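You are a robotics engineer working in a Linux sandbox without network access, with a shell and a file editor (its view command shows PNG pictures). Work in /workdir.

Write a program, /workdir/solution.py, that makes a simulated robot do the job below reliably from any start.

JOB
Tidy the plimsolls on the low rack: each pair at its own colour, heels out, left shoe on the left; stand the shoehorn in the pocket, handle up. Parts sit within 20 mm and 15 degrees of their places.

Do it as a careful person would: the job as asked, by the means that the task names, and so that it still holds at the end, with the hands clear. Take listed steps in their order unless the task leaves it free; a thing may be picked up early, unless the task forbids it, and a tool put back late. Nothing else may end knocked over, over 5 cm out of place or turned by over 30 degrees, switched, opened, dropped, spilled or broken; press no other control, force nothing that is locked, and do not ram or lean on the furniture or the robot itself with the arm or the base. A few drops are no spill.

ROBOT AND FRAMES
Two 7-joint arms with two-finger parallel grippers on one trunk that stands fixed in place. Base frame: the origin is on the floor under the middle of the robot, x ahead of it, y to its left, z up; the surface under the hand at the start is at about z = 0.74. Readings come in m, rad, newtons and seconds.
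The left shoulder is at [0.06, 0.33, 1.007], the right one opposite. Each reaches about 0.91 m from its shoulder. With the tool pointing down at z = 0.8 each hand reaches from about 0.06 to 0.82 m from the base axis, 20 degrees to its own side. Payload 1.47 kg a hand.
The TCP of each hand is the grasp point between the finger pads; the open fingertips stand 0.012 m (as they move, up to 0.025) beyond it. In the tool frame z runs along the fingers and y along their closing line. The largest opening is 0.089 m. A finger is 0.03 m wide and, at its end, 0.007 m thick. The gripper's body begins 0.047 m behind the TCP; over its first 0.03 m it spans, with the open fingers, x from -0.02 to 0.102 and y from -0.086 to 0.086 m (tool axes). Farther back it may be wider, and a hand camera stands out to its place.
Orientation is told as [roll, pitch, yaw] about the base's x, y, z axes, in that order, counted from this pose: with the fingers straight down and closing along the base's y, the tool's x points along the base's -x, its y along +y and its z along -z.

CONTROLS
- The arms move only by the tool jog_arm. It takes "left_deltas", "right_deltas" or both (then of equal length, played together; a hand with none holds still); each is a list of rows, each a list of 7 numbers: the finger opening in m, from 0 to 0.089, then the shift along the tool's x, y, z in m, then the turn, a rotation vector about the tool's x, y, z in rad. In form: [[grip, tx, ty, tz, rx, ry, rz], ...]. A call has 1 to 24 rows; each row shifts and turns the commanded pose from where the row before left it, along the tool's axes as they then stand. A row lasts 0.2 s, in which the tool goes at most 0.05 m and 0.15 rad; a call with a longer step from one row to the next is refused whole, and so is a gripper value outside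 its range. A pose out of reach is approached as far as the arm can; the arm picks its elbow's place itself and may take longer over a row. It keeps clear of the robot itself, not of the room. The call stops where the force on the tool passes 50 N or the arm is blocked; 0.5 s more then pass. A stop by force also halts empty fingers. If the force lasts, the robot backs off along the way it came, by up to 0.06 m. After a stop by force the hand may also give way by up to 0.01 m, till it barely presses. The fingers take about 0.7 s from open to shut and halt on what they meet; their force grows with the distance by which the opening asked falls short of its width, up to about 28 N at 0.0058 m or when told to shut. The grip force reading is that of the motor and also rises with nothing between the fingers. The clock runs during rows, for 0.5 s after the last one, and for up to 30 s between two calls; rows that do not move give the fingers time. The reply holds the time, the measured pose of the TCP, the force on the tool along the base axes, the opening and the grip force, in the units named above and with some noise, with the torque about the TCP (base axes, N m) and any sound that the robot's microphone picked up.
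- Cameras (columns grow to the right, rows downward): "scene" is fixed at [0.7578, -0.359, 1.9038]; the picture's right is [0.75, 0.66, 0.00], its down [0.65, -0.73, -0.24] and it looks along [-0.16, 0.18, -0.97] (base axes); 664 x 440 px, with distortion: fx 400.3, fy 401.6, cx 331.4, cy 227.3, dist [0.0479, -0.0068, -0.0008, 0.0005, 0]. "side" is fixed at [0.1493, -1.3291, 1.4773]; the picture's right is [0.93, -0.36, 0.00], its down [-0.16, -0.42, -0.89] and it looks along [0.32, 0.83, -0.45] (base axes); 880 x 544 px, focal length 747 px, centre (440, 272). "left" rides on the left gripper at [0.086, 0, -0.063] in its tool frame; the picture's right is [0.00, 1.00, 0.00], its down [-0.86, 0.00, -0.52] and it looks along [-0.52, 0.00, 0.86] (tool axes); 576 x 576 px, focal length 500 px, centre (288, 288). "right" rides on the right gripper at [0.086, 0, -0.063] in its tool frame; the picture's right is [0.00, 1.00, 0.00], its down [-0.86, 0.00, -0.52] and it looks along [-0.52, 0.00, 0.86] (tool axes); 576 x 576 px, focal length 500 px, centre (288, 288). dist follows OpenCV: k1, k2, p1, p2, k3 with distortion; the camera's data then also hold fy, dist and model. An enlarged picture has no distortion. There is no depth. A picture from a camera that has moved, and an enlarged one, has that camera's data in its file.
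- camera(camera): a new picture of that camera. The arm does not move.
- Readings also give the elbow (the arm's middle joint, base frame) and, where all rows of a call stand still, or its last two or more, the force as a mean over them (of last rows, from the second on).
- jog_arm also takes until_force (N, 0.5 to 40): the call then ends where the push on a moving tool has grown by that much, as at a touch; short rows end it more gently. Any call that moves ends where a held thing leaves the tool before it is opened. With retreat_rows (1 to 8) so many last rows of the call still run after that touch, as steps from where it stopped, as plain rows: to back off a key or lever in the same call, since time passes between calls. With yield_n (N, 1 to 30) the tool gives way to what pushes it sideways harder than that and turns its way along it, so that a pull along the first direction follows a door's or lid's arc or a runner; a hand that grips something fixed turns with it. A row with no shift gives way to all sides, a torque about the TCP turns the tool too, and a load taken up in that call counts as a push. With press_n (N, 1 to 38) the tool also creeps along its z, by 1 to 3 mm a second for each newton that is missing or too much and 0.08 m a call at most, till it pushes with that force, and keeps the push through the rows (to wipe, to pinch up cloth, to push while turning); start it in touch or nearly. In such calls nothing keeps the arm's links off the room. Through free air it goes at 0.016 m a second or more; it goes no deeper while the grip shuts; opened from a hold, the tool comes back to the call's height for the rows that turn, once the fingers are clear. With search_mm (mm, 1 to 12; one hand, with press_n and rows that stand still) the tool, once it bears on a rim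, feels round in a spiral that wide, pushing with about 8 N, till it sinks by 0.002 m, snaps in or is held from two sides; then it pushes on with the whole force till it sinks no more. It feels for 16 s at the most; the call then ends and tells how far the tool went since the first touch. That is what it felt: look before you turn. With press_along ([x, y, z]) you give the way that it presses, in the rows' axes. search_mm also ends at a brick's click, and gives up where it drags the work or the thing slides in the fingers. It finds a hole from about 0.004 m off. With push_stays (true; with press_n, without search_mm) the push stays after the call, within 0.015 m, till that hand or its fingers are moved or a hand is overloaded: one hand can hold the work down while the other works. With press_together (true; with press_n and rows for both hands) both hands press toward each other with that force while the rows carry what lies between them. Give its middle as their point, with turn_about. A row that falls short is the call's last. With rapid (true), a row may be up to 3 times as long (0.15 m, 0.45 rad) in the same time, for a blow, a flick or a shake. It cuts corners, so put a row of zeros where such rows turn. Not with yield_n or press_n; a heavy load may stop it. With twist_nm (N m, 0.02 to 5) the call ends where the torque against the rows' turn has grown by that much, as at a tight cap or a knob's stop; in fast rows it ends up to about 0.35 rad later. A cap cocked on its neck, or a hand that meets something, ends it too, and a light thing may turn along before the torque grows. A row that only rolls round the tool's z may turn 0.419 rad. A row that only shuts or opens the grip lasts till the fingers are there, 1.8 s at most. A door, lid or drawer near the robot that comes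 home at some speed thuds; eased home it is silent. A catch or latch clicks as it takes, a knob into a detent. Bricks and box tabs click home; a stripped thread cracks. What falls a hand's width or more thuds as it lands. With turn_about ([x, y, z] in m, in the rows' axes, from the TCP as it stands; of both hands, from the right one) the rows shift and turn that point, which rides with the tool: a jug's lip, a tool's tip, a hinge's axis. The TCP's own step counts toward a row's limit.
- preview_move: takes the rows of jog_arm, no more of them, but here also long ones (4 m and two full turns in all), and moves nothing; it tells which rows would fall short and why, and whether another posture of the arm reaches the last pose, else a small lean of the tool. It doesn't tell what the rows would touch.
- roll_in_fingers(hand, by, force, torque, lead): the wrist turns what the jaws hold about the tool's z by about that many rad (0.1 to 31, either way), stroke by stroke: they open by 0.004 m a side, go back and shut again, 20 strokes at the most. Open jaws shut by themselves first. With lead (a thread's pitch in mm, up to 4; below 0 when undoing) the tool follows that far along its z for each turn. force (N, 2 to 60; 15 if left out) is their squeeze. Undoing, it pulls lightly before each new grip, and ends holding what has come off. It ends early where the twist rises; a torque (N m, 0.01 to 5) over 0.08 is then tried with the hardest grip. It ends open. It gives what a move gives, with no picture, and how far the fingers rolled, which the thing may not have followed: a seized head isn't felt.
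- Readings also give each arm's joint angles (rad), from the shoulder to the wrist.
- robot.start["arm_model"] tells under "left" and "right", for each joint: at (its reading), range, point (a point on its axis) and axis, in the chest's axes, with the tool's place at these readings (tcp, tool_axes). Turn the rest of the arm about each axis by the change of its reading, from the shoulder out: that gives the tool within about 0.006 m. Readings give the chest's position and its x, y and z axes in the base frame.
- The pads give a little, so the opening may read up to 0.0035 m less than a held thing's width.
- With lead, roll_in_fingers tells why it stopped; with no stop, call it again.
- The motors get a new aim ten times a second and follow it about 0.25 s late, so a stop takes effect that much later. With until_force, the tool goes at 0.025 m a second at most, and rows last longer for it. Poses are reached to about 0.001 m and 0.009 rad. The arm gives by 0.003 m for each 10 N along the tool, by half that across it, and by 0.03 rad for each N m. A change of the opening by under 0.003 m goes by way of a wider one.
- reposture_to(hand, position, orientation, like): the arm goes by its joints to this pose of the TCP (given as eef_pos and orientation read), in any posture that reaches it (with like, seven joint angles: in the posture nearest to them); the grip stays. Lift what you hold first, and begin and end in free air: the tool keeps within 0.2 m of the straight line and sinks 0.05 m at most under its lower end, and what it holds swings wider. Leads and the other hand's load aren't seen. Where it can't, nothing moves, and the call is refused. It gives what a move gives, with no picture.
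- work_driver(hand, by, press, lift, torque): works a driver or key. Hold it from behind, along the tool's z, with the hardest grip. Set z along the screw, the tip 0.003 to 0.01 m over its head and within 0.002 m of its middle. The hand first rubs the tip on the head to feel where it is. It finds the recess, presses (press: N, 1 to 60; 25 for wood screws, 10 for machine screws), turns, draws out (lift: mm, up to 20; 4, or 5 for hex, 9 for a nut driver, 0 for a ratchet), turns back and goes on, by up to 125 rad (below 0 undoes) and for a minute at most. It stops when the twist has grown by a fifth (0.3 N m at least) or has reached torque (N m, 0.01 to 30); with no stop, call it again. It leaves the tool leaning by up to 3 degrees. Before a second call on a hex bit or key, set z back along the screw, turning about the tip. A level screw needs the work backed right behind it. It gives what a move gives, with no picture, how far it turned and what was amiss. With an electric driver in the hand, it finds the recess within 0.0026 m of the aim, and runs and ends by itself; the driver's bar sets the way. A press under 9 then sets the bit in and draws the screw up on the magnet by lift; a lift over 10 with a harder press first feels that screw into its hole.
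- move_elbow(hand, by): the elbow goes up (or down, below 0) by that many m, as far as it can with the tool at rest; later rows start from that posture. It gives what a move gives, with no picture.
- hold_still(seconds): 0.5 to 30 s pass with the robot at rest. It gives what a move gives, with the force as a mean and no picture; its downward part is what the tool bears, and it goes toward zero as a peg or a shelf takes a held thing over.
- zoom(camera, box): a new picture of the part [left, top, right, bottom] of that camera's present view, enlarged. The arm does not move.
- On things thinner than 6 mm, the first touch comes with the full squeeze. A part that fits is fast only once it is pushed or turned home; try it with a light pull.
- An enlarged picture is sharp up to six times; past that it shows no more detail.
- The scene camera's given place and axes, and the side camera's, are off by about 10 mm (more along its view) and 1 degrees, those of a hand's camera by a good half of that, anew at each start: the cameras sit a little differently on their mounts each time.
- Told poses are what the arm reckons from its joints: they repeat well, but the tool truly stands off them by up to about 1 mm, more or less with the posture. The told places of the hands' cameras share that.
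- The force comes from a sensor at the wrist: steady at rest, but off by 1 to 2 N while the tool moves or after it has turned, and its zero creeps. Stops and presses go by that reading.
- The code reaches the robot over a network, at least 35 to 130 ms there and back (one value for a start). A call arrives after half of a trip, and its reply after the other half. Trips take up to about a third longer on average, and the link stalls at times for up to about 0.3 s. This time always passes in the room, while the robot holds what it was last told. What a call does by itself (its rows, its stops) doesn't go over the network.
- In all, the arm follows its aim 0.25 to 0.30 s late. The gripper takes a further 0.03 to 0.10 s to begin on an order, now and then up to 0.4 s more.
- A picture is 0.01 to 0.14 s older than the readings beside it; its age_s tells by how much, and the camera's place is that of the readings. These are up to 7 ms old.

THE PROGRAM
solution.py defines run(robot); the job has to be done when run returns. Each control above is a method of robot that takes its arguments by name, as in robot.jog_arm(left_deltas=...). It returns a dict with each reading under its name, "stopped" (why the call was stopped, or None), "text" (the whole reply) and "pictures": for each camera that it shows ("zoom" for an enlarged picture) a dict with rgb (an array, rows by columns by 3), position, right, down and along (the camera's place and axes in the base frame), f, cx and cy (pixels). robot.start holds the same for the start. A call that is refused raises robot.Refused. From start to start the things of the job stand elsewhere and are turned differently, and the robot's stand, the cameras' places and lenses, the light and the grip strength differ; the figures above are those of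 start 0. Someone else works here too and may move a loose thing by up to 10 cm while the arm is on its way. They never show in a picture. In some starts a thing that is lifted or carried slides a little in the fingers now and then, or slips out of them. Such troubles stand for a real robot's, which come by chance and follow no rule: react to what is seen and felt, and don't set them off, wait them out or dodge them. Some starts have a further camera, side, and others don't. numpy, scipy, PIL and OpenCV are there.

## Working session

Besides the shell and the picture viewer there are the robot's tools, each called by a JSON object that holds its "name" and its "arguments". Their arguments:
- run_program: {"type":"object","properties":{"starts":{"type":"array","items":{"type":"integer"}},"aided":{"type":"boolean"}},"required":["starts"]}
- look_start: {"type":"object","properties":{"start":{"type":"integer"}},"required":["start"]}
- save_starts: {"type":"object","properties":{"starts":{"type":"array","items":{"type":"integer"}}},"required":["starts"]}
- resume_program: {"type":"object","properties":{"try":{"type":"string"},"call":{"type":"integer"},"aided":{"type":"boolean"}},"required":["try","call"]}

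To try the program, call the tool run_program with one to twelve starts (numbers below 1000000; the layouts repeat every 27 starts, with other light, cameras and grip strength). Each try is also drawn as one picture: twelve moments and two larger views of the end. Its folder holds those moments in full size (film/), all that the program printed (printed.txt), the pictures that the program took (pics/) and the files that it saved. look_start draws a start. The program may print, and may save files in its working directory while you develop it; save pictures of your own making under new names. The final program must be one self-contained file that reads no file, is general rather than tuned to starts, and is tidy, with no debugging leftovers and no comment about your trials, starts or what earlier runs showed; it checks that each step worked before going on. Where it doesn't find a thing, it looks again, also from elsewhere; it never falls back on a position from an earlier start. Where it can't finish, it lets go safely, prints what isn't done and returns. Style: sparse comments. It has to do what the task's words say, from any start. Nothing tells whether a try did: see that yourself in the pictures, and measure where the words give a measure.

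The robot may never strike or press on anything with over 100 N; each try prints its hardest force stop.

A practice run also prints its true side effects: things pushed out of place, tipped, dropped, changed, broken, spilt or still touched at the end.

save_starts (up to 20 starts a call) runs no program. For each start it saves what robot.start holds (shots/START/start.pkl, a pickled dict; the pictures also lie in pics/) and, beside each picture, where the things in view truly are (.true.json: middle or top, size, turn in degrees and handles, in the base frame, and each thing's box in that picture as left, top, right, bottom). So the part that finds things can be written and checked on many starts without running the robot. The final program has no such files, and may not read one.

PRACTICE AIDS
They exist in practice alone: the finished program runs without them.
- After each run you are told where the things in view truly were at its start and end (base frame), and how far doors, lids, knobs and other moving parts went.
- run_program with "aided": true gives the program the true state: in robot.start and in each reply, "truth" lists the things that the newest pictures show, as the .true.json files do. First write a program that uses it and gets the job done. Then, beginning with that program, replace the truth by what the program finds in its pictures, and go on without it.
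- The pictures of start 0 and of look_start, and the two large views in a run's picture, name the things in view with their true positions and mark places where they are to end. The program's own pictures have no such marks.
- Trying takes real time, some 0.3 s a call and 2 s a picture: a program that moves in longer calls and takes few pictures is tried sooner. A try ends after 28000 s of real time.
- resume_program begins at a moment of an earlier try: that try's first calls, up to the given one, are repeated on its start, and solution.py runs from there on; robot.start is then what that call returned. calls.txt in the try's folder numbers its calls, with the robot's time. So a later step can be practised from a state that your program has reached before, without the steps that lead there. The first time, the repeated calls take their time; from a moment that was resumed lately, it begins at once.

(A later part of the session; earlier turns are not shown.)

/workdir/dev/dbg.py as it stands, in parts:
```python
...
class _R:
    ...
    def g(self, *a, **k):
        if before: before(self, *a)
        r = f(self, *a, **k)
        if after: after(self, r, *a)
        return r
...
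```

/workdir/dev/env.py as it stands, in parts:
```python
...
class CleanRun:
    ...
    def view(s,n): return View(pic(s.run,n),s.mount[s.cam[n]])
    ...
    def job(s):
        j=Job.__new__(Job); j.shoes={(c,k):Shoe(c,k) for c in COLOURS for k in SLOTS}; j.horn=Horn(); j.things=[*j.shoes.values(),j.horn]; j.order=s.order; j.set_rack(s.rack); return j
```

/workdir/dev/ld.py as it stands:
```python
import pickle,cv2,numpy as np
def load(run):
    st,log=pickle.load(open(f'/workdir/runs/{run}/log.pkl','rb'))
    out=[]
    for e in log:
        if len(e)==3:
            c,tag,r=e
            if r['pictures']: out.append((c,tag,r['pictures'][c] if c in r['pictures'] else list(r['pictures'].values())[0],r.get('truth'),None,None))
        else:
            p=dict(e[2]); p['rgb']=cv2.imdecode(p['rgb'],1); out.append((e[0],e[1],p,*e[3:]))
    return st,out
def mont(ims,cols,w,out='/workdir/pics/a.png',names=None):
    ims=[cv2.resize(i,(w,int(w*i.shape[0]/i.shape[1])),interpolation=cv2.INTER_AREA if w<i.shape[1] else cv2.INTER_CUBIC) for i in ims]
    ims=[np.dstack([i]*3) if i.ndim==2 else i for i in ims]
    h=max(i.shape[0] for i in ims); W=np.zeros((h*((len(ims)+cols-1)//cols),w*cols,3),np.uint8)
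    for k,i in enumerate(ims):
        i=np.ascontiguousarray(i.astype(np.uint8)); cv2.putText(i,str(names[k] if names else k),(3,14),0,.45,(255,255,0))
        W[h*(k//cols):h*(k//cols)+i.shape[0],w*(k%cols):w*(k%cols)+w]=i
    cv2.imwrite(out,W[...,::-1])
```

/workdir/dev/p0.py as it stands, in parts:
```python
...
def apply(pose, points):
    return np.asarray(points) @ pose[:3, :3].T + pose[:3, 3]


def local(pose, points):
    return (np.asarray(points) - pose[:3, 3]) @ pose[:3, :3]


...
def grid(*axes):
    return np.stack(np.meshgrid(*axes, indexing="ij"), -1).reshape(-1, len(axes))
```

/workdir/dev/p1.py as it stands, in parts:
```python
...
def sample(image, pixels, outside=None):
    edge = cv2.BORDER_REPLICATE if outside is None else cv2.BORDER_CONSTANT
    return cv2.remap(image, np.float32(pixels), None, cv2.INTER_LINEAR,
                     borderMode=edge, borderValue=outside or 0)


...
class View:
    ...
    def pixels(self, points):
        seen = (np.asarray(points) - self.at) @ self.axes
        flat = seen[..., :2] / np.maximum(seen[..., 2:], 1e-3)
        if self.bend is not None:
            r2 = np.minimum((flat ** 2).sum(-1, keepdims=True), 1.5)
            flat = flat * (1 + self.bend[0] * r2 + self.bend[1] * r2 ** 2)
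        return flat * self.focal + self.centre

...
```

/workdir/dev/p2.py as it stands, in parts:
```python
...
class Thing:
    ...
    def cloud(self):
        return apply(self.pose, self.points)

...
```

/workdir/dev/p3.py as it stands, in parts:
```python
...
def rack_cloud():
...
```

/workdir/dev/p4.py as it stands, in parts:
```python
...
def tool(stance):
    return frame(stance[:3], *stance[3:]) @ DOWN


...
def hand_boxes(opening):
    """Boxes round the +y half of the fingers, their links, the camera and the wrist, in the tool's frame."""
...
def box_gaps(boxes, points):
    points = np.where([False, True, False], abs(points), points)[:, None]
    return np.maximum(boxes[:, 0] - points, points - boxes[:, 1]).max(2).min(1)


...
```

```bash
cd /workdir; grep -v 'jog_\|repo' runs/031_start27019/trace.txt | cut -c1-190 | head -60; grep -A16 'MOVE blue L' runs/031_start27019/trace.txt | head -20| cut -c1-170
```

```text
  536 #38   search shoehorn [ 0.467 -0.275  0.748] [ 0.48  -0.272  0.746] y-105 t5 0.9
  536 #38 find shoehorn True flat [-0.202 -0.254  0.007] y-108 t2 []
  536 #38 SURVEY [ 0.665 -0.006  0.74 ] y4 t0 ['yellow', 'blue', 'pink', 'green', 'orange', 'white'] [array([-5. , -3.4, -1.5, -3. ,  4.9, -6.3]), array([-0. , -3.9, -2.8,  0.1,  7.6, -2.2])
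  546 #44   search blue L plimsoll [ 0.536 -0.345  0.79 ] [ 0.744 -0.405  0.778] y-25 t29 0.29
  557 #50   search blue L plimsoll [ 0.522 -0.125  0.79 ] [0.584 0.057 0.828] y-146 t44 0.27
  568 #56   search blue L plimsoll [ 0.706 -0.334  0.79 ] [ 0.853 -0.123  0.806] y38 t44 0.27
  580 #62   search blue L plimsoll [ 0.692 -0.115  0.79 ] [ 0.696 -0.298  0.815] y-4 t158 0.33
  593 #68   search blue L plimsoll [ 0.55  -0.564  0.79 ] [ 0.637 -0.365  0.79 ] y86 t32 0.3
  608 #75   search blue L plimsoll [0.508 0.094 0.79 ] [ 0.446 -0.093  0.83 ] y-154 t44 0.27
  623 #82   search blue L plimsoll [ 0.719 -0.554  0.79 ] [ 0.683 -0.388  0.796] y142 t48 0.32
  639 #89   search blue L plimsoll [0.678 0.105 0.79 ] [0.722 0.299 0.855] y-44 t91 0.36
  658 #97   search blue L plimsoll [0.495 0.314 0.79 ] [0.449 0.114 0.815] y165 t44 0.27
  668 #103   search blue L plimsoll [0.664 0.325 0.79 ] [0.677 0.293 0.801] y-18 t47 0.56
  668 #103 !! find blue L plimsoll True askew [0.03  0.298 0.061] y-21 t47 []
  668 #103 MOVE blue L plimsoll left [ -0.014  -0.      0.044   0.    -48.      0.   ] cost 375 [0.03  0.298 0.061] y-21 t47 -> [-0.19  0.3   0.  ] y-90 t0 real 912
  677 #106   confirm blue L plimsoll True [] mid 0.61 max 0.61@84
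  682 #109   confirm blue L plimsoll True [] mid 0.49 max 0.56@96
  699 #121   slide blue L plimsoll [0. 0. 0.]
  707 #123   lower True 11
  711 #127   confirm blue L plimsoll True [] mid 0.25 max 0.54@83
  711 #127   set blue L plimsoll True  [0. 0. 0.] y-0 t0 []
  711 #127 MOVE blue L plimsoll left [ -0.014   0.003   0.042 180.      8.      0.   ] cost 140 [-0.19  0.3   0.  ] y-90 t0 -> [-0.002  0.298  0.045] y0 t0 real 1002
  722 #133   confirm blue L plimsoll True [] label
  727 #136   confirm blue L plimsoll True [] label
  734 #140   slide blue L plimsoll [0.6 0.  0.6]
  739 #142   lower True 4
  742 #146   confirm blue L plimsoll True [] label
  742 #146   set blue L plimsoll True  [-0.001 -0.002  0.   ] y2 t0 []
  742 #146 MOVE orange L plimsoll right [ -0.014   0.003   0.042 180.     -8.      0.   ] cost 216 [-0.002 -0.295  0.045] y-178 t0 -> [-0.175 -0.45   0.   ] y-90 t0 real 1055
  756 #151   confirm orange L plimsoll True [] mid 0.57 max 0.69@83
  762 #154   confirm orange L plimsoll True [] label
  768 #158   slide orange L plimsoll [2.3 1.8 1.1]
  773 #160   lower True 2
  777 #164   confirm orange L plimsoll True [] mid 0.66 max 0.69@86
  777 #164   set orange L plimsoll True  [ 0. -0.  0.] y-0 t0 []
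  777 #164 MOVE orange R plimsoll right [ -0.014  -0.003   0.042 180.      0.      0.   ] cost 274 [-0.002 -0.22   0.045] y178 t0 -> [-0.002 -0.298  0.045] y0 t0 real 1107
  789 #170   confirm orange R plimsoll True [] label
  794 #173   confirm orange R plimsoll True [] label
  804 #178   slide orange R plimsoll [ 1.9 -0.1 -0.3]
  809 #180   lower True 2
  812 #184   confirm orange R plimsoll True [] label
  812 #184   set orange R plimsoll True  [ 0. -0.  0.] y-1 t0 []
  812 #184 MOVE orange L plimsoll right [ -0.014   0.003   0.042 180.      8.      0.   ] cost 149 [-0.175 -0.45   0.   ] y-90 t0 -> [-0.002 -0.219  0.045] y0 t0 real 1161
  816 #187   confirm orange L plimsoll True [] label
  821 #190   confirm orange L plimsoll True [] label
  828 #194   slide orange L plimsoll [1.  0.1 0. ]
  833 #196   lower True 3
  836 #200   confirm orange L plimsoll True [] label
  836 #200   set orange L plimsoll True  [-0.    -0.001  0.   ] y2 t0 []
  849 #209 INSPECT True
  857 #212   pocket [   1.  -548.7   75. ]
  871 #220   search shoehorn [ 0.48  -0.272  0.8  ] [ 0.48  -0.273  0.745] y-105 t9 0.89
  871 #220 find shoehorn True flat [-0.202 -0.255  0.007] y-108 t2 []
  871 #220 MOVE shoehorn right [ 0.058  0.    48.     0.   ] cost 145 [-0.202 -0.255  0.007] y-108 t2 -> [ 0.001 -0.548  0.103] y-90 t90 real 1239
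  882 #226   confirm shoehorn True [] mid 0.84 max 0.84@84
  889 #230   confirm shoehorn True [] mid 0.94 max 0.94@84
  897 #235   regauge True [-0.  0. -0.] y-0 t0 []
  904 #238   blade in True
  928 #248    scores mid 0.22 max 0.88@755
  928 #248    scores mid 0.14 max 0.50@191
  668 #103 MOVE blue L plimsoll left [ -0.014  -0.      0.044   0.    -48.      0.   ] cost 375 [0.03  0.298 0.061] y-21 t47 -> [-0.19  0.3   0.  ] y-90 t0 real 912
  677 #105     jog_ l 13 [0.7   0.312 0.968] [ -5.  -3. -12.] j [ 0.4  0.7 -0.7  1.2  0.6  1.4  2.7] w 0.0681 F [-1.5, -0.1, 1.8] 
  677 #106   confirm blue L plimsoll True [] mid 0.61 max 0.61@84
  679 #107     jog_ l 3 [0.7   0.312 0.9  ] [ -5.  -3. -12.] j [ 0.4  0.7 -0.7  1.3  0.7  1.3  2.7] w 0.0681 F [-1.6, 0.0, 2.4] 
  682 #108     jog_ l 15 [0.699 0.299 0.841] [ -5.  -3. -12.] j [ 0.4  0.8 -0.6  1.4  0.7  1.1  2.7] w 0.0681 F [0.0, -0.1, 0.1] 
  682 #109   confirm blue L plimsoll True [] mid 0.49 max 0.56@96
  684 #110     jog_ l 1 [0.699 0.299 0.841] [ -5.  -3. -12.] j [ 0.4  0.8 -0.6  1.4  0.7  1.1  2.7] w 0.0621 F [0.1, 0.0, 0.1] 
  685 #111     jog_ l 1 [0.699 0.301 0.842] [ -4.  -3. -12.] j [ 0.4  0.8 -0.6  1.4  0.7  1.1  2.7] w 0.0564 F [-0.2, 2.6, 1.1] 
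  686 #112     jog_ l 1 [0.699 0.299 0.843] [ -5.  -3. -12.] j [ 0.4  0.8 -0.6  1.4  0.7  1.1  2.7] w 0.0519 F [-0.2, 1.5, 2.5] 
  687 #113     jog_ l 1 [0.7   0.299 0.844] [ -5.  -3. -12.] j [ 0.4  0.8 -0.6  1.4  0.7  1.1  2.7] w 0.0477 F [3.3, 0.9, 3.8] 
  689 #114     jog_ l 1 [0.701 0.3   0.845] [ -5.  -3. -12.] j [ 0.4  0.8 -0.6  1.4  0.7  1.1  2.7] w 0.0441 F [4.1, 1.7, 3.4] 
  690 #115     jog_ l 1 [0.701 0.3   0.845] [ -5.  -3. -12.] j [ 0.4  0.8 -0.6  1.4  0.7  1.1  2.7] w 0.0435 F [4.6, 0.9, 3.9] 
  691 #116     jog_ l 1 [0.701 0.3   0.845] [ -4.  -3. -13.] j [ 0.4  0.8 -0.6  1.4  0.7  1.2  2.7] w 0.0429 F [3.4, 0.9, 5.3] 
  692 #117     jog_ l 1 [0.7   0.302 0.843] [ -4.  -2. -13.] j [ 0.4  0.8 -0.6  1.4  0.7  1.2  2.7] w 0.0417 F [3.2, 3.3, 3.3] 
  693 #118     jog_ l 12 [0.699 0.303 0.845] [ -3.  -3. -14.] j [ 0.4  0.8 -0.6  1.4  0.7  1.1  2.7] w 0.0393 F [-1.5, 1.3, 1.9] stopped in row 3 (left hand): the force o
  695 #119     jog_ l 3 [0.698 0.315 0.901] [ -4.  -2. -13.] j [ 0.4  0.7 -0.6  1.3  0.7  1.3  2.7] w 0.0288 F [-5.4, -0.1, -1.6] 
  699 #120     jog_ l 18 [0.457 0.295 0.943] [-87. -48.   2.] j [ 0.6 -0.1 -0.9  2.4  0.8  1.2  0.9] w 0.0288 F [0.1, 0.4, -2.2] 
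--
  711 #127 MOVE blue L plimsoll left [ -0.014   0.003   0.042 180.      8.      0.   ] cost 140 [-0.19  0.3   0.  ] y-90 t0 -> [-0.002  0.298  0.045] y0 t0 real 1002
  713 #128     jog_ l 8 [0.3   0.5   1.059] [-72.  -0.   0.] j [ 0.  -0.7 -0.5  2.3 -0.3  1.5  1.6] w 0.0684 F [0.8, -0.3, -0.3] 
```

{"name": "run_program", "arguments": {"starts": [21035,27019,40001,41003,42011,43017,44021,45007,46007,47013]}}

```text
start 21035: the program ran to its end; ended at 626 s after 379 calls; force stops 0; side effects: none; picture: runs/032_start21035/film.png
truly, at the start (base frame, m): low plimsoll rack middle [0.557, -0.046, 0.806], turned -88.0 degrees; yellow plimsoll middle [0.547, 0.09, 0.819], turned 3.0 degrees; yellow plimsoll middle [0.561, -0.425, 0.819], turned -179.0 degrees; blue plimsoll middle [0.538, 0.184, 0.819], turned -179.0 degrees; blue plimsoll middle [0.538, 0.262, 0.819], turned 180.0 degrees; pink plimsoll middle [0.53, 0.436, 0.819], turned -176.0 degrees; pink plimsoll middle [0.553, -0.159, 0.819], turned 0.0 degrees; green plimsoll middle [0.562, -0.503, 0.819], turned -176.0 degrees; green plimsoll middle [0.539, 0.356, 0.819], turned 4.0 degrees; orange plimsoll middle [0.557, -0.331, 0.819], turned -178.0 degrees; orange plimsoll middle [0.556, -0.253, 0.819], turned 180.0 degrees; white plimsoll middle [0.55, -0.079, 0.818], turned -179.0 degrees; white plimsoll middle [0.55, 0.013, 0.819], turned 0.0 degrees; shoehorn middle [0.315, -0.253, 0.747], turned -91.0 degrees
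truly, at the end (base frame, m): low plimsoll rack middle [0.557, -0.046, 0.806], turned -88.0 degrees; yellow plimsoll middle [0.535, 0.437, 0.819], turned 3.0 degrees; yellow plimsoll middle [0.537, 0.357, 0.819], turned 0.0 degrees; blue plimsoll middle [0.539, 0.262, 0.819], turned 2.0 degrees; blue plimsoll middle [0.541, 0.184, 0.819], turned 0.0 degrees; pink plimsoll middle [0.543, 0.089, 0.819], turned 2.0 degrees; pink plimsoll middle [0.547, 0.012, 0.819], turned 0.0 degrees; green plimsoll middle [0.55, -0.077, 0.819], turned 3.0 degrees; green plimsoll middle [0.551, -0.162, 0.819], turned 0.0 degrees; orange plimsoll middle [0.555, -0.254, 0.819], turned 3.0 degrees; orange plimsoll middle [0.558, -0.332, 0.819], turned 0.0 degrees; white plimsoll middle [0.559, -0.426, 0.818], turned 3.0 degrees; white plimsoll middle [0.562, -0.506, 0.819], turned 0.0 degrees; shoehorn middle [0.563, -0.579, 0.839], turned -91.0 degrees
The yellow R plimsoll needs another try.
All plimsolls and the shoehorn are in place.
{'moves': 18, 'straighten': 3} real 1014 events 4

start 27019: the program ran to its end; ended at 688 s after 399 calls; force stops 0; side effects: none; picture: runs/032_start27019/film.png
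truly, at the start (base frame, m): low plimsoll rack middle [0.671, -0.018, 0.806], turned -86.0 degrees; yellow plimsoll middle [0.657, 0.119, 0.819], turned 5.0 degrees; yellow plimsoll middle [0.687, -0.396, 0.819], turned -177.0 degrees; blue plimsoll middle [0.645, 0.212, 0.819], turned -177.0 degrees; blue plimsoll middle [0.643, 0.29, 0.819], turned -179.0 degrees; pink plimsoll middle [0.629, 0.464, 0.819], turned -174.0 degrees; pink plimsoll middle [0.671, -0.131, 0.819], turned 2.0 degrees; green plimsoll middle [0.691, -0.474, 0.819], turned -174.0 degrees; green plimsoll middle [0.641, 0.384, 0.819], turned 5.0 degrees; orange plimsoll middle [0.68, -0.303, 0.819], turned -176.0 degrees; orange plimsoll middle [0.677, -0.225, 0.819], turned -179.0 degrees; white plimsoll middle [0.666, -0.051, 0.818], turned -178.0 degrees; white plimsoll middle [0.662, 0.041, 0.819], turned 1.0 degrees; shoehorn middle [0.479, -0.272, 0.747], turned -105.0 degrees
truly, at the end (base frame, m): low plimsoll rack middle [0.671, -0.018, 0.806], turned -86.0 degrees; yellow plimsoll middle [0.633, 0.466, 0.819], turned 5.0 degrees; yellow plimsoll middle [0.639, 0.384, 0.819], turned 3.0 degrees; blue plimsoll middle [0.643, 0.292, 0.819], turned 5.0 degrees; blue plimsoll middle [0.649, 0.213, 0.819], turned 3.0 degrees; pink plimsoll middle [0.654, 0.118, 0.819], turned 4.0 degrees; pink plimsoll middle [0.66, 0.04, 0.819], turned 3.0 degrees; green plimsoll middle [0.664, -0.048, 0.819], turned 5.0 degrees; green plimsoll middle [0.671, -0.133, 0.819], turned 3.0 degrees; orange plimsoll middle [0.674, -0.224, 0.819], turned 4.0 degrees; orange plimsoll middle [0.681, -0.302, 0.819], turned 2.0 degrees; white plimsoll middle [0.687, -0.401, 0.818], turned 4.0 degrees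; white plimsoll middle [0.693, -0.477, 0.819], turned 3.0 degrees; shoehorn middle [0.701, -0.549, 0.839], turned -87.0 degrees
All plimsolls and the shoehorn are in place.
{'straighten': 4, 'moves': 17} real 1014 events 2

start 40001: the program ran to its end; ended at 662 s after 375 calls; force stops 0; side effects: none; picture: runs/032_start40001/film.png
truly, at the start (base frame, m): low plimsoll rack middle [0.582, 0.01, 0.806], turned -92.0 degrees; yellow plimsoll middle [0.582, 0.147, 0.819], turned -1.0 degrees; yellow plimsoll middle [0.559, -0.368, 0.819], turned 177.0 degrees; blue plimsoll middle [0.58, 0.241, 0.819], turned 177.0 degrees; blue plimsoll middle [0.586, 0.319, 0.819], turned 175.0 degrees; pink plimsoll middle [0.59, 0.493, 0.819], turned -180.0 degrees; pink plimsoll middle [0.571, -0.102, 0.819], turned -4.0 degrees; green plimsoll middle [0.556, -0.446, 0.819], turned -180.0 degrees; green plimsoll middle [0.593, 0.413, 0.819], turned -1.0 degrees; orange plimsoll middle [0.562, -0.274, 0.819], turned 178.0 degrees; orange plimsoll middle [0.568, -0.197, 0.819], turned 176.0 degrees; white plimsoll middle [0.573, -0.023, 0.818], turned 177.0 degrees; white plimsoll middle [0.58, 0.069, 0.819], turned -4.0 degrees; shoehorn middle [0.371, -0.181, 0.747], turned -98.0 degrees; trail shoe middle [0.89, 0.169, 1.017], turned -1.0 degrees
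truly, at the end (base frame, m): low plimsoll rack middle [0.582, 0.01, 0.806], turned -92.0 degrees; yellow plimsoll middle [0.592, 0.496, 0.819], turned 0.0 degrees; yellow plimsoll middle [0.59, 0.413, 0.819], turned -3.0 degrees; blue plimsoll middle [0.586, 0.32, 0.819], turned -1.0 degrees; blue plimsoll middle [0.582, 0.24, 0.819], turned -3.0 degrees; pink plimsoll middle [0.578, 0.145, 0.819], turned -2.0 degrees; pink plimsoll middle [0.577, 0.069, 0.819], turned -4.0 degrees; green plimsoll middle [0.573, -0.021, 0.819], turned -1.0 degrees; green plimsoll middle [0.569, -0.103, 0.819], turned -4.0 degrees; orange plimsoll middle [0.567, -0.194, 0.819], turned -1.0 degrees; orange plimsoll middle [0.563, -0.274, 0.819], turned -4.0 degrees; white plimsoll middle [0.559, -0.366, 0.818], turned -1.0 degrees; white plimsoll middle [0.557, -0.45, 0.819], turned -5.0 degrees; shoehorn middle [0.555, -0.522, 0.839], turned -97.0 degrees
All plimsolls and the shoehorn are in place.
{'straighten': 5, 'moves': 17} real 1043 events 2

start 41003: the program ran to its end; ended at 666 s after 381 calls; force stops 0; side effects: none; picture: runs/032_start41003/film.png
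truly, at the start (base frame, m): low plimsoll rack middle [0.592, 0.174, 0.806], turned -88.0 degrees; yellow plimsoll middle [0.582, 0.311, 0.819], turned 4.0 degrees; yellow plimsoll middle [0.597, -0.205, 0.819], turned -179.0 degrees; blue plimsoll middle [0.572, 0.405, 0.819], turned -179.0 degrees; blue plimsoll middle [0.572, 0.483, 0.819], turned 180.0 degrees; pink plimsoll middle [0.564, 0.657, 0.819], turned -176.0 degrees; pink plimsoll middle [0.589, 0.061, 0.819], turned 1.0 degrees; green plimsoll middle [0.599, -0.283, 0.819], turned -176.0 degrees; green plimsoll middle [0.573, 0.577, 0.819], turned 4.0 degrees; orange plimsoll middle [0.593, -0.111, 0.819], turned -178.0 degrees; orange plimsoll middle [0.592, -0.033, 0.819], turned 180.0 degrees; white plimsoll middle [0.586, 0.141, 0.818], turned -179.0 degrees; white plimsoll middle [0.585, 0.233, 0.819], turned 0.0 degrees; shoehorn middle [0.384, -0.173, 0.747], turned -95.0 degrees
truly, at the end (base frame, m): low plimsoll rack middle [0.592, 0.174, 0.806], turned -88.0 degrees; yellow plimsoll middle [0.567, 0.658, 0.819], turned 3.0 degrees; yellow plimsoll middle [0.571, 0.577, 0.819], turned 1.0 degrees; blue plimsoll middle [0.572, 0.484, 0.819], turned 3.0 degrees; blue plimsoll middle [0.575, 0.405, 0.819], turned 1.0 degrees; pink plimsoll middle [0.579, 0.31, 0.819], turned 2.0 degrees; pink plimsoll middle [0.582, 0.233, 0.819], turned 0.0 degrees; green plimsoll middle [0.586, 0.142, 0.819], turned 3.0 degrees; green plimsoll middle [0.586, 0.062, 0.819], turned 1.0 degrees; orange plimsoll middle [0.59, -0.032, 0.819], turned 2.0 degrees; orange plimsoll middle [0.593, -0.111, 0.819], turned 1.0 degrees; white plimsoll middle [0.596, -0.206, 0.818], turned 2.0 degrees; white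 plimsoll middle [0.6, -0.286, 0.819], turned 2.0 degrees; shoehorn middle [0.599, -0.358, 0.839], turned -94.0 degrees
All plimsolls and the shoehorn are in place.
{'moves': 18, 'straighten': 4} real 1044 events 0

start 42011: the program ran to its end; ended at 860 s after 507 calls; force stops 0; side effects: none; picture: runs/032_start42011/film.png
truly, at the start (base frame, m): low plimsoll rack middle [0.59, 0.167, 0.806], turned 89.0 degrees; yellow plimsoll middle [0.593, 0.03, 0.819], turned -179.0 degrees; yellow plimsoll middle [0.605, 0.546, 0.819], turned -2.0 degrees; blue plimsoll middle [0.598, -0.065, 0.819], turned -2.0 degrees; blue plimsoll middle [0.594, -0.142, 0.819], turned -3.0 degrees; pink plimsoll middle [0.593, -0.316, 0.819], turned 1.0 degrees; pink plimsoll middle [0.599, 0.28, 0.819], turned 178.0 degrees; green plimsoll middle [0.607, 0.623, 0.819], turned 1.0 degrees; green plimsoll middle [0.588, -0.236, 0.819], turned -179.0 degrees; orange plimsoll middle [0.604, 0.451, 0.819], turned -1.0 degrees; orange plimsoll middle [0.601, 0.374, 0.819], turned -3.0 degrees; white plimsoll middle [0.598, 0.2, 0.818], turned -2.0 degrees; white plimsoll middle [0.594, 0.108, 0.819], turned 177.0 degrees; shoehorn middle [0.438, -0.278, 0.747], turned -92.0 degrees
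truly, at the end (base frame, m): low plimsoll rack middle [0.59, 0.167, 0.806], turned 89.0 degrees; yellow plimsoll middle [0.59, -0.32, 0.819], turned -179.0 degrees; yellow plimsoll middle [0.591, -0.238, 0.819], turned 178.0 degrees; blue plimsoll middle [0.594, -0.144, 0.819], turned 180.0 degrees; blue plimsoll middle [0.595, -0.064, 0.819], turned 178.0 degrees; pink plimsoll middle [0.597, 0.028, 0.819], turned 180.0 degrees; pink plimsoll middle [0.599, 0.108, 0.819], turned 178.0 degrees; green plimsoll middle [0.6, 0.197, 0.819], turned -180.0 degrees; green plimsoll middle [0.603, 0.28, 0.819], turned 177.0 degrees; orange plimsoll middle [0.603, 0.372, 0.819], turned -179.0 degrees; orange plimsoll middle [0.604, 0.451, 0.819], turned 177.0 degrees; white plimsoll middle [0.606, 0.543, 0.818], turned -180.0 degrees; white plimsoll middle [0.607, 0.625, 0.819], turned 177.0 degrees; shoehorn middle [0.614, 0.699, 0.839], turned 87.0 degrees
The pink L plimsoll needs another try.
The yellow L plimsoll needs another try.
The yellow L plimsoll needs another try.
The yellow L plimsoll needs another try.
The yellow L plimsoll needs another try.
All plimsolls and the shoehorn are in place.
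{'moves': 24, 'straighten': 10} real 1238 events 20

start 43017: the program ran to its end; ended at 662 s after 384 calls; force stops 0; side effects: none; picture: runs/032_start43017/film.png
truly, at the start (base frame, m): low plimsoll rack middle [0.536, 0.056, 0.806], turned -90.0 degrees; yellow plimsoll middle [0.53, 0.193, 0.819], turned 2.0 degrees; yellow plimsoll middle [0.53, -0.323, 0.819], turned 179.0 degrees; blue plimsoll middle [0.524, 0.287, 0.819], turned 180.0 degrees; blue plimsoll middle [0.526, 0.365, 0.819], turned 178.0 degrees; pink plimsoll middle [0.523, 0.539, 0.819], turned -177.0 degrees; pink plimsoll middle [0.53, -0.057, 0.819], turned -1.0 degrees; green plimsoll middle [0.53, -0.401, 0.819], turned -177.0 degrees; green plimsoll middle [0.53, 0.459, 0.819], turned 2.0 degrees; orange plimsoll middle [0.529, -0.229, 0.819], turned -180.0 degrees; orange plimsoll middle [0.53, -0.151, 0.819], turned 178.0 degrees; white plimsoll middle [0.529, 0.023, 0.818], turned 179.0 degrees; white plimsoll middle [0.531, 0.115, 0.819], turned -2.0 degrees; shoehorn middle [0.371, -0.181, 0.747], turned -75.0 degrees
truly, at the end (base frame, m): low plimsoll rack middle [0.536, 0.056, 0.806], turned -90.0 degrees; yellow plimsoll middle [0.525, 0.54, 0.819], turned 1.0 degrees; yellow plimsoll middle [0.527, 0.458, 0.819], turned 0.0 degrees; blue plimsoll middle [0.527, 0.365, 0.819], turned 1.0 degrees; blue plimsoll middle [0.526, 0.287, 0.819], turned -1.0 degrees; pink plimsoll middle [0.526, 0.191, 0.819], turned 1.0 degrees; pink plimsoll middle [0.527, 0.114, 0.819], turned -1.0 degrees; green plimsoll middle [0.529, 0.024, 0.819], turned 2.0 degrees; green plimsoll middle [0.528, -0.058, 0.819], turned -1.0 degrees; orange plimsoll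 middle [0.528, -0.151, 0.819], turned 1.0 degrees; orange plimsoll middle [0.529, -0.23, 0.819], turned -1.0 degrees; white plimsoll middle [0.528, -0.322, 0.818], turned 2.0 degrees; white plimsoll middle [0.529, -0.404, 0.819], turned 0.0 degrees; shoehorn middle [0.531, -0.477, 0.839], turned -98.0 degrees
All plimsolls and the shoehorn are in place.
{'moves': 18, 'straighten': 5} real 1024 events 1

start 44021: the program ran to its end; ended at 658 s after 382 calls; force stops 0; side effects: none; picture: runs/032_start44021/film.png
truly, at the start (base frame, m): low plimsoll rack middle [0.624, 0.139, 0.806], turned -91.0 degrees; yellow plimsoll middle [0.621, 0.276, 0.819], turned 1.0 degrees; yellow plimsoll middle [0.612, -0.24, 0.819], turned 178.0 degrees; blue plimsoll middle [0.616, 0.37, 0.819], turned 179.0 degrees; blue plimsoll middle [0.619, 0.448, 0.819], turned 177.0 degrees; pink plimsoll middle [0.618, 0.622, 0.819], turned -178.0 degrees; pink plimsoll middle [0.616, 0.026, 0.819], turned -2.0 degrees; green plimsoll middle [0.611, -0.318, 0.819], turned -178.0 degrees; green plimsoll middle [0.624, 0.542, 0.819], turned 1.0 degrees; orange plimsoll middle [0.612, -0.146, 0.819], turned 179.0 degrees; orange plimsoll middle [0.615, -0.068, 0.819], turned 177.0 degrees; white plimsoll middle [0.617, 0.106, 0.818], turned 178.0 degrees; white plimsoll middle [0.62, 0.198, 0.819], turned -3.0 degrees; shoehorn middle [0.442, -0.243, 0.747], turned -119.0 degrees
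truly, at the end (base frame, m): low plimsoll rack middle [0.624, 0.139, 0.806], turned -91.0 degrees; yellow plimsoll middle [0.623, 0.624, 0.819], turned 0.0 degrees; yellow plimsoll middle [0.622, 0.543, 0.819], turned -1.0 degrees; blue plimsoll middle [0.62, 0.449, 0.819], turned 0.0 degrees; blue plimsoll middle [0.62, 0.37, 0.819], turned -2.0 degrees; pink plimsoll middle [0.617, 0.274, 0.819], turned -1.0 degrees; pink plimsoll middle [0.616, 0.197, 0.819], turned -2.0 degrees; green plimsoll middle [0.616, 0.108, 0.819], turned 0.0 degrees; green plimsoll middle [0.615, 0.025, 0.819], turned -2.0 degrees; orange plimsoll middle [0.613, -0.067, 0.819], turned 0.0 degrees; orange plimsoll middle [0.613, -0.146, 0.819], turned -2.0 degrees; white plimsoll middle [0.611, -0.242, 0.818], turned 0.0 degrees; white plimsoll middle [0.611, -0.32, 0.819], turned -1.0 degrees; shoehorn middle [0.612, -0.394, 0.839], turned -95.0 degrees
All plimsolls and the shoehorn are in place.
{'straighten': 5, 'moves': 18} real 976 events 0

start 45007: the program ran to its end; ended at 746 s after 418 calls; force stops 0; side effects: none; picture: runs/032_start45007/film.png
truly, at the start (base frame, m): low plimsoll rack middle [0.594, -0.126, 0.806], turned 90.0 degrees; yellow plimsoll middle [0.599, -0.263, 0.819], turned -179.0 degrees; yellow plimsoll middle [0.603, 0.253, 0.819], turned -1.0 degrees; blue plimsoll middle [0.605, -0.357, 0.819], turned -1.0 degrees; blue plimsoll middle [0.602, -0.435, 0.819], turned -2.0 degrees; pink plimsoll middle [0.604, -0.609, 0.819], turned 2.0 degrees; pink plimsoll middle [0.601, -0.013, 0.819], turned 178.0 degrees; green plimsoll middle [0.604, 0.331, 0.819], turned 2.0 degrees; green plimsoll middle [0.598, -0.529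, 0.819], turned -178.0 degrees; orange plimsoll middle [0.604, 0.159, 0.819], turned 0.0 degrees; orange plimsoll middle [0.601, 0.081, 0.819], turned -2.0 degrees; white plimsoll middle [0.602, -0.093, 0.818], turned -1.0 degrees; white plimsoll middle [0.599, -0.185, 0.819], turned 178.0 degrees; shoehorn middle [0.397, -0.277, 0.747], turned -97.0 degrees
truly, at the end (base frame, m): low plimsoll rack middle [0.594, -0.126, 0.806], turned 90.0 degrees; yellow plimsoll middle [0.603, -0.61, 0.819], turned -178.0 degrees; yellow plimsoll middle [0.604, -0.528, 0.819], turned -180.0 degrees; blue plimsoll middle [0.601, -0.435, 0.819], turned -180.0 degrees; blue plimsoll middle [0.601, -0.356, 0.819], turned 179.0 degrees; pink plimsoll middle [0.601, -0.262, 0.819], turned -180.0 degrees; pink plimsoll middle [0.601, -0.181, 0.819], turned 178.0 degrees; green plimsoll middle [0.602, -0.091, 0.819], turned -179.0 degrees; green plimsoll middle [0.6, -0.008, 0.819], turned 178.0 degrees; orange plimsoll middle [0.602, 0.08, 0.819], turned -180.0 degrees; orange plimsoll middle [0.604, 0.16, 0.819], turned 179.0 degrees; white plimsoll middle [0.603, 0.254, 0.818], turned -178.0 degrees; white plimsoll middle [0.603, 0.333, 0.819], turned 178.0 degrees; shoehorn middle [0.598, 0.407, 0.839], turned 84.0 degrees
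All plimsolls and the shoehorn are in place.
{'moves': 20, 'straighten': 5} real 1116 events 1

start 46007: the program ran to its end; ended at 730 s after 411 calls; force stops 0; side effects: none; picture: runs/032_start46007/film.png
truly, at the start (base frame, m): low plimsoll rack middle [0.59, 0.167, 0.806], turned 89.0 degrees; yellow plimsoll middle [0.593, 0.03, 0.819], turned -179.0 degrees; yellow plimsoll middle [0.605, 0.546, 0.819], turned -2.0 degrees; blue plimsoll middle [0.598, -0.065, 0.819], turned -2.0 degrees; blue plimsoll middle [0.594, -0.142, 0.819], turned -3.0 degrees; pink plimsoll middle [0.593, -0.316, 0.819], turned 1.0 degrees; pink plimsoll middle [0.599, 0.28, 0.819], turned 178.0 degrees; green plimsoll middle [0.607, 0.623, 0.819], turned 1.0 degrees; green plimsoll middle [0.588, -0.236, 0.819], turned -179.0 degrees; orange plimsoll middle [0.604, 0.451, 0.819], turned -1.0 degrees; orange plimsoll middle [0.601, 0.374, 0.819], turned -3.0 degrees; white plimsoll middle [0.598, 0.2, 0.818], turned -2.0 degrees; white plimsoll middle [0.594, 0.108, 0.819], turned 177.0 degrees; shoehorn middle [0.438, -0.278, 0.747], turned -92.0 degrees
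truly, at the end (base frame, m): low plimsoll rack middle [0.59, 0.167, 0.806], turned 89.0 degrees; yellow plimsoll middle [0.59, -0.318, 0.819], turned -179.0 degrees; yellow plimsoll middle [0.591, -0.235, 0.819], turned 178.0 degrees; blue plimsoll middle [0.592, -0.144, 0.819], turned 180.0 degrees; blue plimsoll middle [0.592, -0.064, 0.819], turned 178.0 degrees; pink plimsoll middle [0.597, 0.032, 0.819], turned 179.0 degrees; pink plimsoll middle [0.598, 0.108, 0.819], turned 179.0 degrees; green plimsoll middle [0.599, 0.199, 0.819], turned -180.0 degrees; green plimsoll middle [0.6, 0.28, 0.819], turned 178.0 degrees; orange plimsoll middle [0.602, 0.372, 0.819], turned -180.0 degrees; orange plimsoll middle [0.603, 0.451, 0.819], turned 178.0 degrees; white plimsoll middle [0.605, 0.547, 0.818], turned -179.0 degrees; white plimsoll middle [0.605, 0.628, 0.819], turned 177.0 degrees; shoehorn middle [0.598, 0.699, 0.838], turned 88.0 degrees
All plimsolls and the shoehorn are in place.
{'moves': 19, 'straighten': 2} real 1105 events 0

start 47013: the program ran to its end; ended at 659 s after 393 calls; force stops 0; side effects: none; picture: runs/032_start47013/film.png
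truly, at the start (base frame, m): low plimsoll rack middle [0.536, 0.056, 0.806], turned -90.0 degrees; yellow plimsoll middle [0.53, 0.193, 0.819], turned 2.0 degrees; yellow plimsoll middle [0.53, -0.323, 0.819], turned 179.0 degrees; blue plimsoll middle [0.524, 0.287, 0.819], turned 180.0 degrees; blue plimsoll middle [0.526, 0.365, 0.819], turned 178.0 degrees; pink plimsoll middle [0.522, 0.539, 0.819], turned -177.0 degrees; pink plimsoll middle [0.53, -0.057, 0.819], turned -1.0 degrees; green plimsoll middle [0.53, -0.401, 0.819], turned -177.0 degrees; green plimsoll middle [0.53, 0.459, 0.819], turned 2.0 degrees; orange plimsoll middle [0.529, -0.229, 0.819], turned -180.0 degrees; orange plimsoll middle [0.531, -0.151, 0.819], turned 178.0 degrees; white plimsoll middle [0.529, 0.023, 0.818], turned 179.0 degrees; white plimsoll middle [0.531, 0.115, 0.819], turned -2.0 degrees; shoehorn middle [0.371, -0.181, 0.747], turned -75.0 degrees
truly, at the end (base frame, m): low plimsoll rack middle [0.536, 0.056, 0.806], turned -90.0 degrees; yellow plimsoll middle [0.527, 0.542, 0.819], turned 2.0 degrees; yellow plimsoll middle [0.527, 0.461, 0.819], turned -1.0 degrees; blue plimsoll middle [0.527, 0.367, 0.819], turned 1.0 degrees; blue plimsoll middle [0.528, 0.288, 0.819], turned -1.0 degrees; pink plimsoll middle [0.527, 0.192, 0.819], turned 0.0 degrees; pink plimsoll middle [0.528, 0.116, 0.819], turned 0.0 degrees; green plimsoll middle [0.528, 0.025, 0.819], turned 1.0 degrees; green plimsoll middle [0.529, -0.056, 0.819], turned -1.0 degrees; orange plimsoll middle [0.528, -0.15, 0.819], turned 1.0 degrees; orange plimsoll middle [0.529, -0.229, 0.819], turned -1.0 degrees; white plimsoll middle [0.529, -0.322, 0.818], turned 1.0 degrees; white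 plimsoll middle [0.53, -0.403, 0.819], turned 0.0 degrees; shoehorn middle [0.535, -0.476, 0.839], turned -90.0 degrees
All plimsolls and the shoehorn are in place.
{'moves': 18, 'straighten': 4} real 1005 events 0
```

```bash
cd /workdir; for d in runs/032_*; do echo $d; grep '!!' $d/trace.txt | cut -c1-170; done
```

```text
runs/032_start21035
   69 #45 !! find white R plimsoll True flat [0.    0.046 0.045] y-2 t0 []
  253 #154 !!   confirm yellow R plimsoll False [] label
  254 #155 !! pick failed yellow R plimsoll
  259 #159 !! find yellow R plimsoll True flat [-0.156  0.092  0.   ] y-92 t0 []
runs/032_start27019
  116 #66 !! find white R plimsoll True flat [0.001 0.046 0.045] y-1 t0 []
  138 #76 !!   slide yellow R plimsoll [ 1.7  8.1 18.7]
runs/032_start40001
   83 #48 !! find white R plimsoll True flat [0.001 0.047 0.045] y-2 t0 []
  194 #109 !!   slide white R plimsoll [  3.8   5.9 -27. ]
runs/032_start41003
runs/032_start42011
  285 #168 !!   slide green R plimsoll [  2.3  -2.  -11. ]
  343 #202 !!   slide pink L plimsoll [  6.8  -0.6 -38.6]
  346 #204 !!   lower False 37
  352 #207 !!   slide pink L plimsoll [  6.3  -4.3 -30.4]
  357 #209 !!   lower False 25
  360 #211 !!   set pink L plimsoll True lost [0.    0.    0.025] y-0 t0 []
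  360 #211 !!   set pink L plimsoll False lost [ 0.202 -0.176 -0.02 ] y-90 t0 []
  365 #215 !! find yellow L plimsoll True flat [-0.197 -0.202  0.   ] y91 t0 []
  376 #221 !! find blue L plimsoll True flat [ 0.005 -0.218  0.045] y-0 t0 []
  389 #227 !! find pink L plimsoll True flat [-0.195  0.056  0.   ] y90 t0 []
  395 #231 !! find pink R plimsoll True flat [ 0.003 -0.046  0.045] y179 t0 []
  402 #235 !! find green R plimsoll True flat [0.005 0.127 0.045] y179 t0 []
  450 #262 !! pick failed yellow L plimsoll
  456 #266 !! find yellow L plimsoll True flat [-0.196 -0.202  0.   ] y91 t0 []
  465 #273 !! pick failed yellow L plimsoll
  470 #277 !! find yellow L plimsoll True flat [-0.196 -0.202  0.   ] y91 t0 []
  479 #284 !! pick failed yellow L plimsoll
  484 #288 !! find yellow L plimsoll True flat [-0.196 -0.201  0.   ] y91 t0 []
  493 #295 !! pick failed yellow L plimsoll
  498 #299 !! find yellow L plimsoll True flat [-0.196 -0.202  0.   ] y91 t0 []
runs/032_start43017
  364 #215 !!   slide blue L plimsoll [  3.9  -1.9 -18.2]
runs/032_start44021
runs/032_start45007
  336 #185 !!   slide yellow R plimsoll [  3.4  -2.1 -10.3]
runs/032_start46007
runs/032_start47013
```

```bash
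cd /workdir; awk '{n=substr($2,2)+0; if((n>=255&&n<=262)||(n>=266&&n<=273)||(n>=288&&n<=308)) print}' runs/032_start42011/trace.txt | cut -c1-200; grep 'MOVE yellow L' runs/032_start42011/trace.txt runs/032_start46007/trace.txt | cut -c1-220
```

```text
  444 #256     jog_ r 24 [ 0.399 -0.075  0.948] [-99.   8.  -8.] j [ 0.5 -0.1  0.   2.2  0.2  1.1 -1. ] w 0.06 F [-0.1, 0.8, -0.8] 
  445 #257     jog_ r 2 [ 0.403 -0.057  0.944] [-92.   8.  -8.] j [ 0.5 -0.   0.1  2.2  0.2  1.1 -1.1] w 0.06 F [-0.2, 0.4, -1.0] 
  445 #258   confirm yellow L plimsoll True [] label
  447 #259     jog_ r 4 [ 0.405 -0.057  0.845] [-91.   8.  -8.] j [ 0.5  0.1  0.1  2.3  0.3  0.8 -1.1] w 0.06 F [-0.1, 0.6, -0.8] 
  449 #260     jog_ r 16 [ 0.403 -0.057  0.831] [-92.   8.  -7.] j [ 0.5  0.1  0.1  2.3  0.3  0.7 -1.2] w 0.06 F [0.3, 0.2, 0.1] stopped in row 6 (right hand): the force on the tool changed by as much
  449 #261     jog_ r 1 [ 0.403 -0.058  0.835] [-92.   8.  -8.] j [ 0.5  0.1  0.1  2.3  0.3  0.8 -1.2] w 0.06 F [0.0, 0.2, 0.2] 
  450 #262     jog_ r 3 [ 0.411 -0.058  0.893] [-92.   8.  -8.] j [ 0.5  0.   0.1  2.2  0.2  0.9 -1.1] w 0.06 F [0.0, 0.0, -0.1] 
  450 #262 !! pick failed yellow L plimsoll
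  456 #266 !! find yellow L plimsoll True flat [-0.196 -0.202  0.   ] y91 t0 []
  456 #266 MOVE yellow L plimsoll right [ -0.012   0.001   0.045 180.      0.      8.   ] cost 376 [-0.196 -0.202  0.   ] y91 t0 -> [ 0.002 -0.47   0.045] y-180 t0 real 666
  459 #268     jog_ r 14 [ 0.406 -0.058  0.944] [-90.  -0.  -8.] j [ 0.4  0.   0.2  2.1  0.1  1.2 -1. ] w 0.06 F [-0.1, 0.2, -0.2] 
  459 #269   confirm yellow L plimsoll True [] label
  461 #270     jog_ r 4 [ 0.405 -0.057  0.844] [-90.   0.  -8.] j [ 0.4  0.2  0.2  2.2  0.1  0.9 -1. ] w 0.06 F [0.0, 0.3, -0.3] 
  463 #271     jog_ r 15 [ 0.403 -0.057  0.831] [-90.   0.  -8.] j [ 0.4  0.2  0.2  2.2  0.1  0.8 -1. ] w 0.06 F [-0.2, -0.2, 0.1] stopped in row 6 (right hand): the force on the tool changed by as mu
  463 #272     jog_ r 1 [ 0.404 -0.057  0.834] [-90.   0.  -8.] j [ 0.4  0.2  0.2  2.2  0.1  0.8 -1. ] w 0.06 F [0.0, -0.1, -0.1] 
  465 #273     jog_ r 3 [ 0.412 -0.058  0.894] [-90.   0.  -8.] j [ 0.4  0.1  0.2  2.1  0.1  1.  -1. ] w 0.06 F [-0.1, 0.2, -0.1] 
  465 #273 !! pick failed yellow L plimsoll
  484 #288 !! find yellow L plimsoll True flat [-0.196 -0.201  0.   ] y91 t0 []
  484 #288 MOVE yellow L plimsoll right [ -0.012   0.001   0.045 180.      8.      8.   ] cost 593 [-0.196 -0.201  0.   ] y91 t0 -> [ 0.002 -0.47   0.045] y-180 t0 real 699
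  488 #290     jog_ r 13 [ 0.406 -0.057  0.944] [-91.   8.  -8.] j [ 0.2 -0.   0.4  2.2  0.2  1.1 -1.1] w 0.06 F [0.4, -0.2, 0.6] 
  488 #291   confirm yellow L plimsoll True [] label
  489 #292     jog_ r 4 [ 0.405 -0.058  0.843] [-91.   8.  -8.] j [ 0.2  0.1  0.4  2.3  0.2  0.8 -1.1] w 0.06 F [0.4, -0.2, 0.5] 
  491 #293     jog_ r 15 [ 0.404 -0.058  0.833] [-91.   8.  -8.] j [ 0.2  0.1  0.4  2.3  0.2  0.8 -1.1] w 0.06 F [-0.1, 0.0, 0.0] stopped in row 5 (right hand): the force on the tool changed by as muc
  492 #294     jog_ r 1 [ 0.404 -0.058  0.835] [-91.   8.  -8.] j [ 0.2  0.1  0.4  2.3  0.2  0.8 -1.1] w 0.06 F [-0.2, 0.0, -0.1] 
  493 #295     jog_ r 3 [ 0.413 -0.058  0.895] [-91.   8.  -8.] j [ 0.2  0.   0.4  2.2  0.2  0.9 -1.1] w 0.06 F [0.0, 0.0, -0.2] 
  493 #295 !! pick failed yellow L plimsoll
  495 #296     jog_ r 6 [ 0.397 -0.025  1.014] [-91.  15.   0.] j [ 0.2 -0.2  0.4  2.2  0.3  1.  -1.1] w 0.0887 F [0.1, -0.1, 0.5] 
  498 #298     jog_ r 12 [ 0.418 -0.046  1.015] [179.  15.  -0.] j [-0.1 -0.3  0.7  2.2  0.   1.   0.7] w 0.0887 F [-0.4, 0.4, 0.1] 
  498 #299 !! find yellow L plimsoll True flat [-0.196 -0.202  0.   ] y91 t0 []
  498 #299 MOVE yellow L plimsoll right [ -0.012   0.001   0.045 180.      0.      8.   ] cost 638 [-0.196 -0.202  0.   ] y91 t0 -> [ 0.002 -0.47   0.045] y-180 t0 real 717
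  502 #301     jog_ r 14 [ 0.405 -0.057  0.944] [-90.  -0.  -8.] j [ 0.1  0.   0.5  2.1  0.1  1.2 -1. ] w 0.06 F [-0.3, 0.1, -0.1] 
  502 #302   confirm yellow L plimsoll True [] label
  504 #303     jog_ r 4 [ 0.405 -0.057  0.845] [-90.  -0.  -8.] j [ 0.2  0.2  0.5  2.2  0.   0.9 -0.9] w 0.06 F [-0.3, 0.5, -0.2] 
  507 #304     jog_ r 16 [ 0.396 -0.057  0.784] [-91.  -0.  -8.] j [ 0.2  0.3  0.4  2.3 -0.1  0.7 -0.9] w 0.06 F [0.0, -0.1, 0.0] 
  507 #305   confirm yellow L plimsoll True [] label
  509 #306     jog_ r 1 [ 0.397 -0.057  0.786] [-91.  -0.  -8.] j [ 0.2  0.3  0.5  2.3 -0.1  0.7 -0.9] w 0.0315 F [-0.1, 0.3, 3.0] 
  510 #307     jog_ r 3 [ 0.405 -0.058  0.844] [-91.  -0.  -8.] j [ 0.2  0.2  0.5  2.2  0.   0.9 -0.9] w 0.0307 F [0.1, -0.2, -1.1] 
  514 #308     jog_ r 15 [ 0.603 -0.309  0.945] [-1. -0. -8.] j [-0.2  0.3  0.4  1.8 -0.3  1.1 -2.9] w 0.0288 F [0.6, -1.8, -1.6] 
runs/032_start42011/trace.txt:  293 #174 MOVE yellow L plimsoll right [ -0.012   0.005   0.045 180.      0.     -8.   ] cost 208 [-0.001 -0.125  0.045] y-178 t0 -> [-0.2 -0.2  0. ] y90 t0 real 455
runs/032_start42011/trace.txt:  431 #252 MOVE yellow L plimsoll right [ -0.012   0.001   0.045 180.      8.      8.   ] cost 300 [-0.197 -0.202  0.   ] y91 t0 -> [ 0.002 -0.47   0.045] y-180 t0 real 641
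runs/032_start42011/trace.txt:  456 #266 MOVE yellow L plimsoll right [ -0.012   0.001   0.045 180.      0.      8.   ] cost 376 [-0.196 -0.202  0.   ] y91 t0 -> [ 0.002 -0.47   0.045] y-180 t0 real 666
runs/032_start42011/trace.txt:  470 #277 MOVE yellow L plimsoll right [ -0.012   0.001   0.045 180.     -8.      8.   ] cost 462 [-0.196 -0.202  0.   ] y91 t0 -> [ 0.002 -0.47   0.045] y-180 t0 real 681
runs/032_start42011/trace.txt:  484 #288 MOVE yellow L plimsoll right [ -0.012   0.001   0.045 180.      8.      8.   ] cost 593 [-0.196 -0.201  0.   ] y91 t0 -> [ 0.002 -0.47   0.045] y-180 t0 real 699
runs/032_start42011/trace.txt:  498 #299 MOVE yellow L plimsoll right [ -0.012   0.001   0.045 180.      0.      8.   ] cost 638 [-0.196 -0.202  0.   ] y91 t0 -> [ 0.002 -0.47   0.045] y-180 t0 real 717
runs/032_start46007/trace.txt:  300 #173 MOVE yellow L plimsoll right [ -0.012   0.005   0.045 180.      0.     -8.   ] cost 210 [-0.    -0.125  0.045] y-178 t0 -> [-0.2 -0.2  0. ] y90 t0 real 477
runs/032_start46007/trace.txt:  360 #207 MOVE yellow L plimsoll right [ -0.012   0.001   0.045 180.      8.      8.   ] cost 225 [-0.2 -0.2  0. ] y90 t0 -> [ 0.002 -0.47   0.045] y-180 t0 real 566
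```

```bash
cd /workdir/dev; cat > q11.py <<'E'
from env import *
R=CleanRun('032_start42011'); j=R.job(); cloud=apply(R.rack,rack_cloud())
for st in([0.403,-0.057,0.831,-91.5,8,-7.6],[0.403,-0.057,0.831,-90,0,-8],[0.404,-0.058,0.833,-91,8,-8],[0.396,-0.057,0.784,-91,0,-8]):
    P=tool(np.array(st)); g=box_gaps(hand_boxes(.06),local(P,cloud)); i=g.argmin(); print(g[i],rack_cloud()[i],local(P,cloud[i]))
ims=[]
for n in (264,266,275,277,258):
    v=R.view(n); c=local(R.rack,v.at); print(n,c)
    xs=np.arange(.085,.125,.0001); ys=np.arange(-.03,.03,.0002)+(.2 if n!=258 else .15)
    im=sample(v.rgb,v.pixels(apply(R.rack,grid(xs,ys,[.132]))).reshape(len(xs),-1,2),0).copy()
    for x in np.arange(.09,.125,.005):
        r=int((x-.085)/.0001); cv2.line(im,(0,r),(20,r),(255,255,0)); cv2.putText(im,"%d"%round(x*1000),(22,r+4),0,.4,(255,255,0))
    ims.append(im)
mont(ims,5,240)
E
python3 q11.py
```

```text
0.001045175646528021 [0.106 0.24  0.132] [-0.0198  0.0778 -0.055 ]
0.000585950759343673 [0.106 0.23  0.132] [-0.0179  0.0774 -0.0523]
-0.00020504761247748526 [0.106 0.24  0.132] [-0.0198  0.0765 -0.0533]
0.0036355115024078594 [0.106 0.235 0.115] [-0.0213  0.0804 -0.083 ]
264 [0.1916 0.1157 0.3564]
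266 [0.1109 0.2061 0.356 ]
275 [0.1891 0.117  0.3559]
277 [0.11   0.2047 0.3559]
258 [0.176  0.1392 0.275 ]
```

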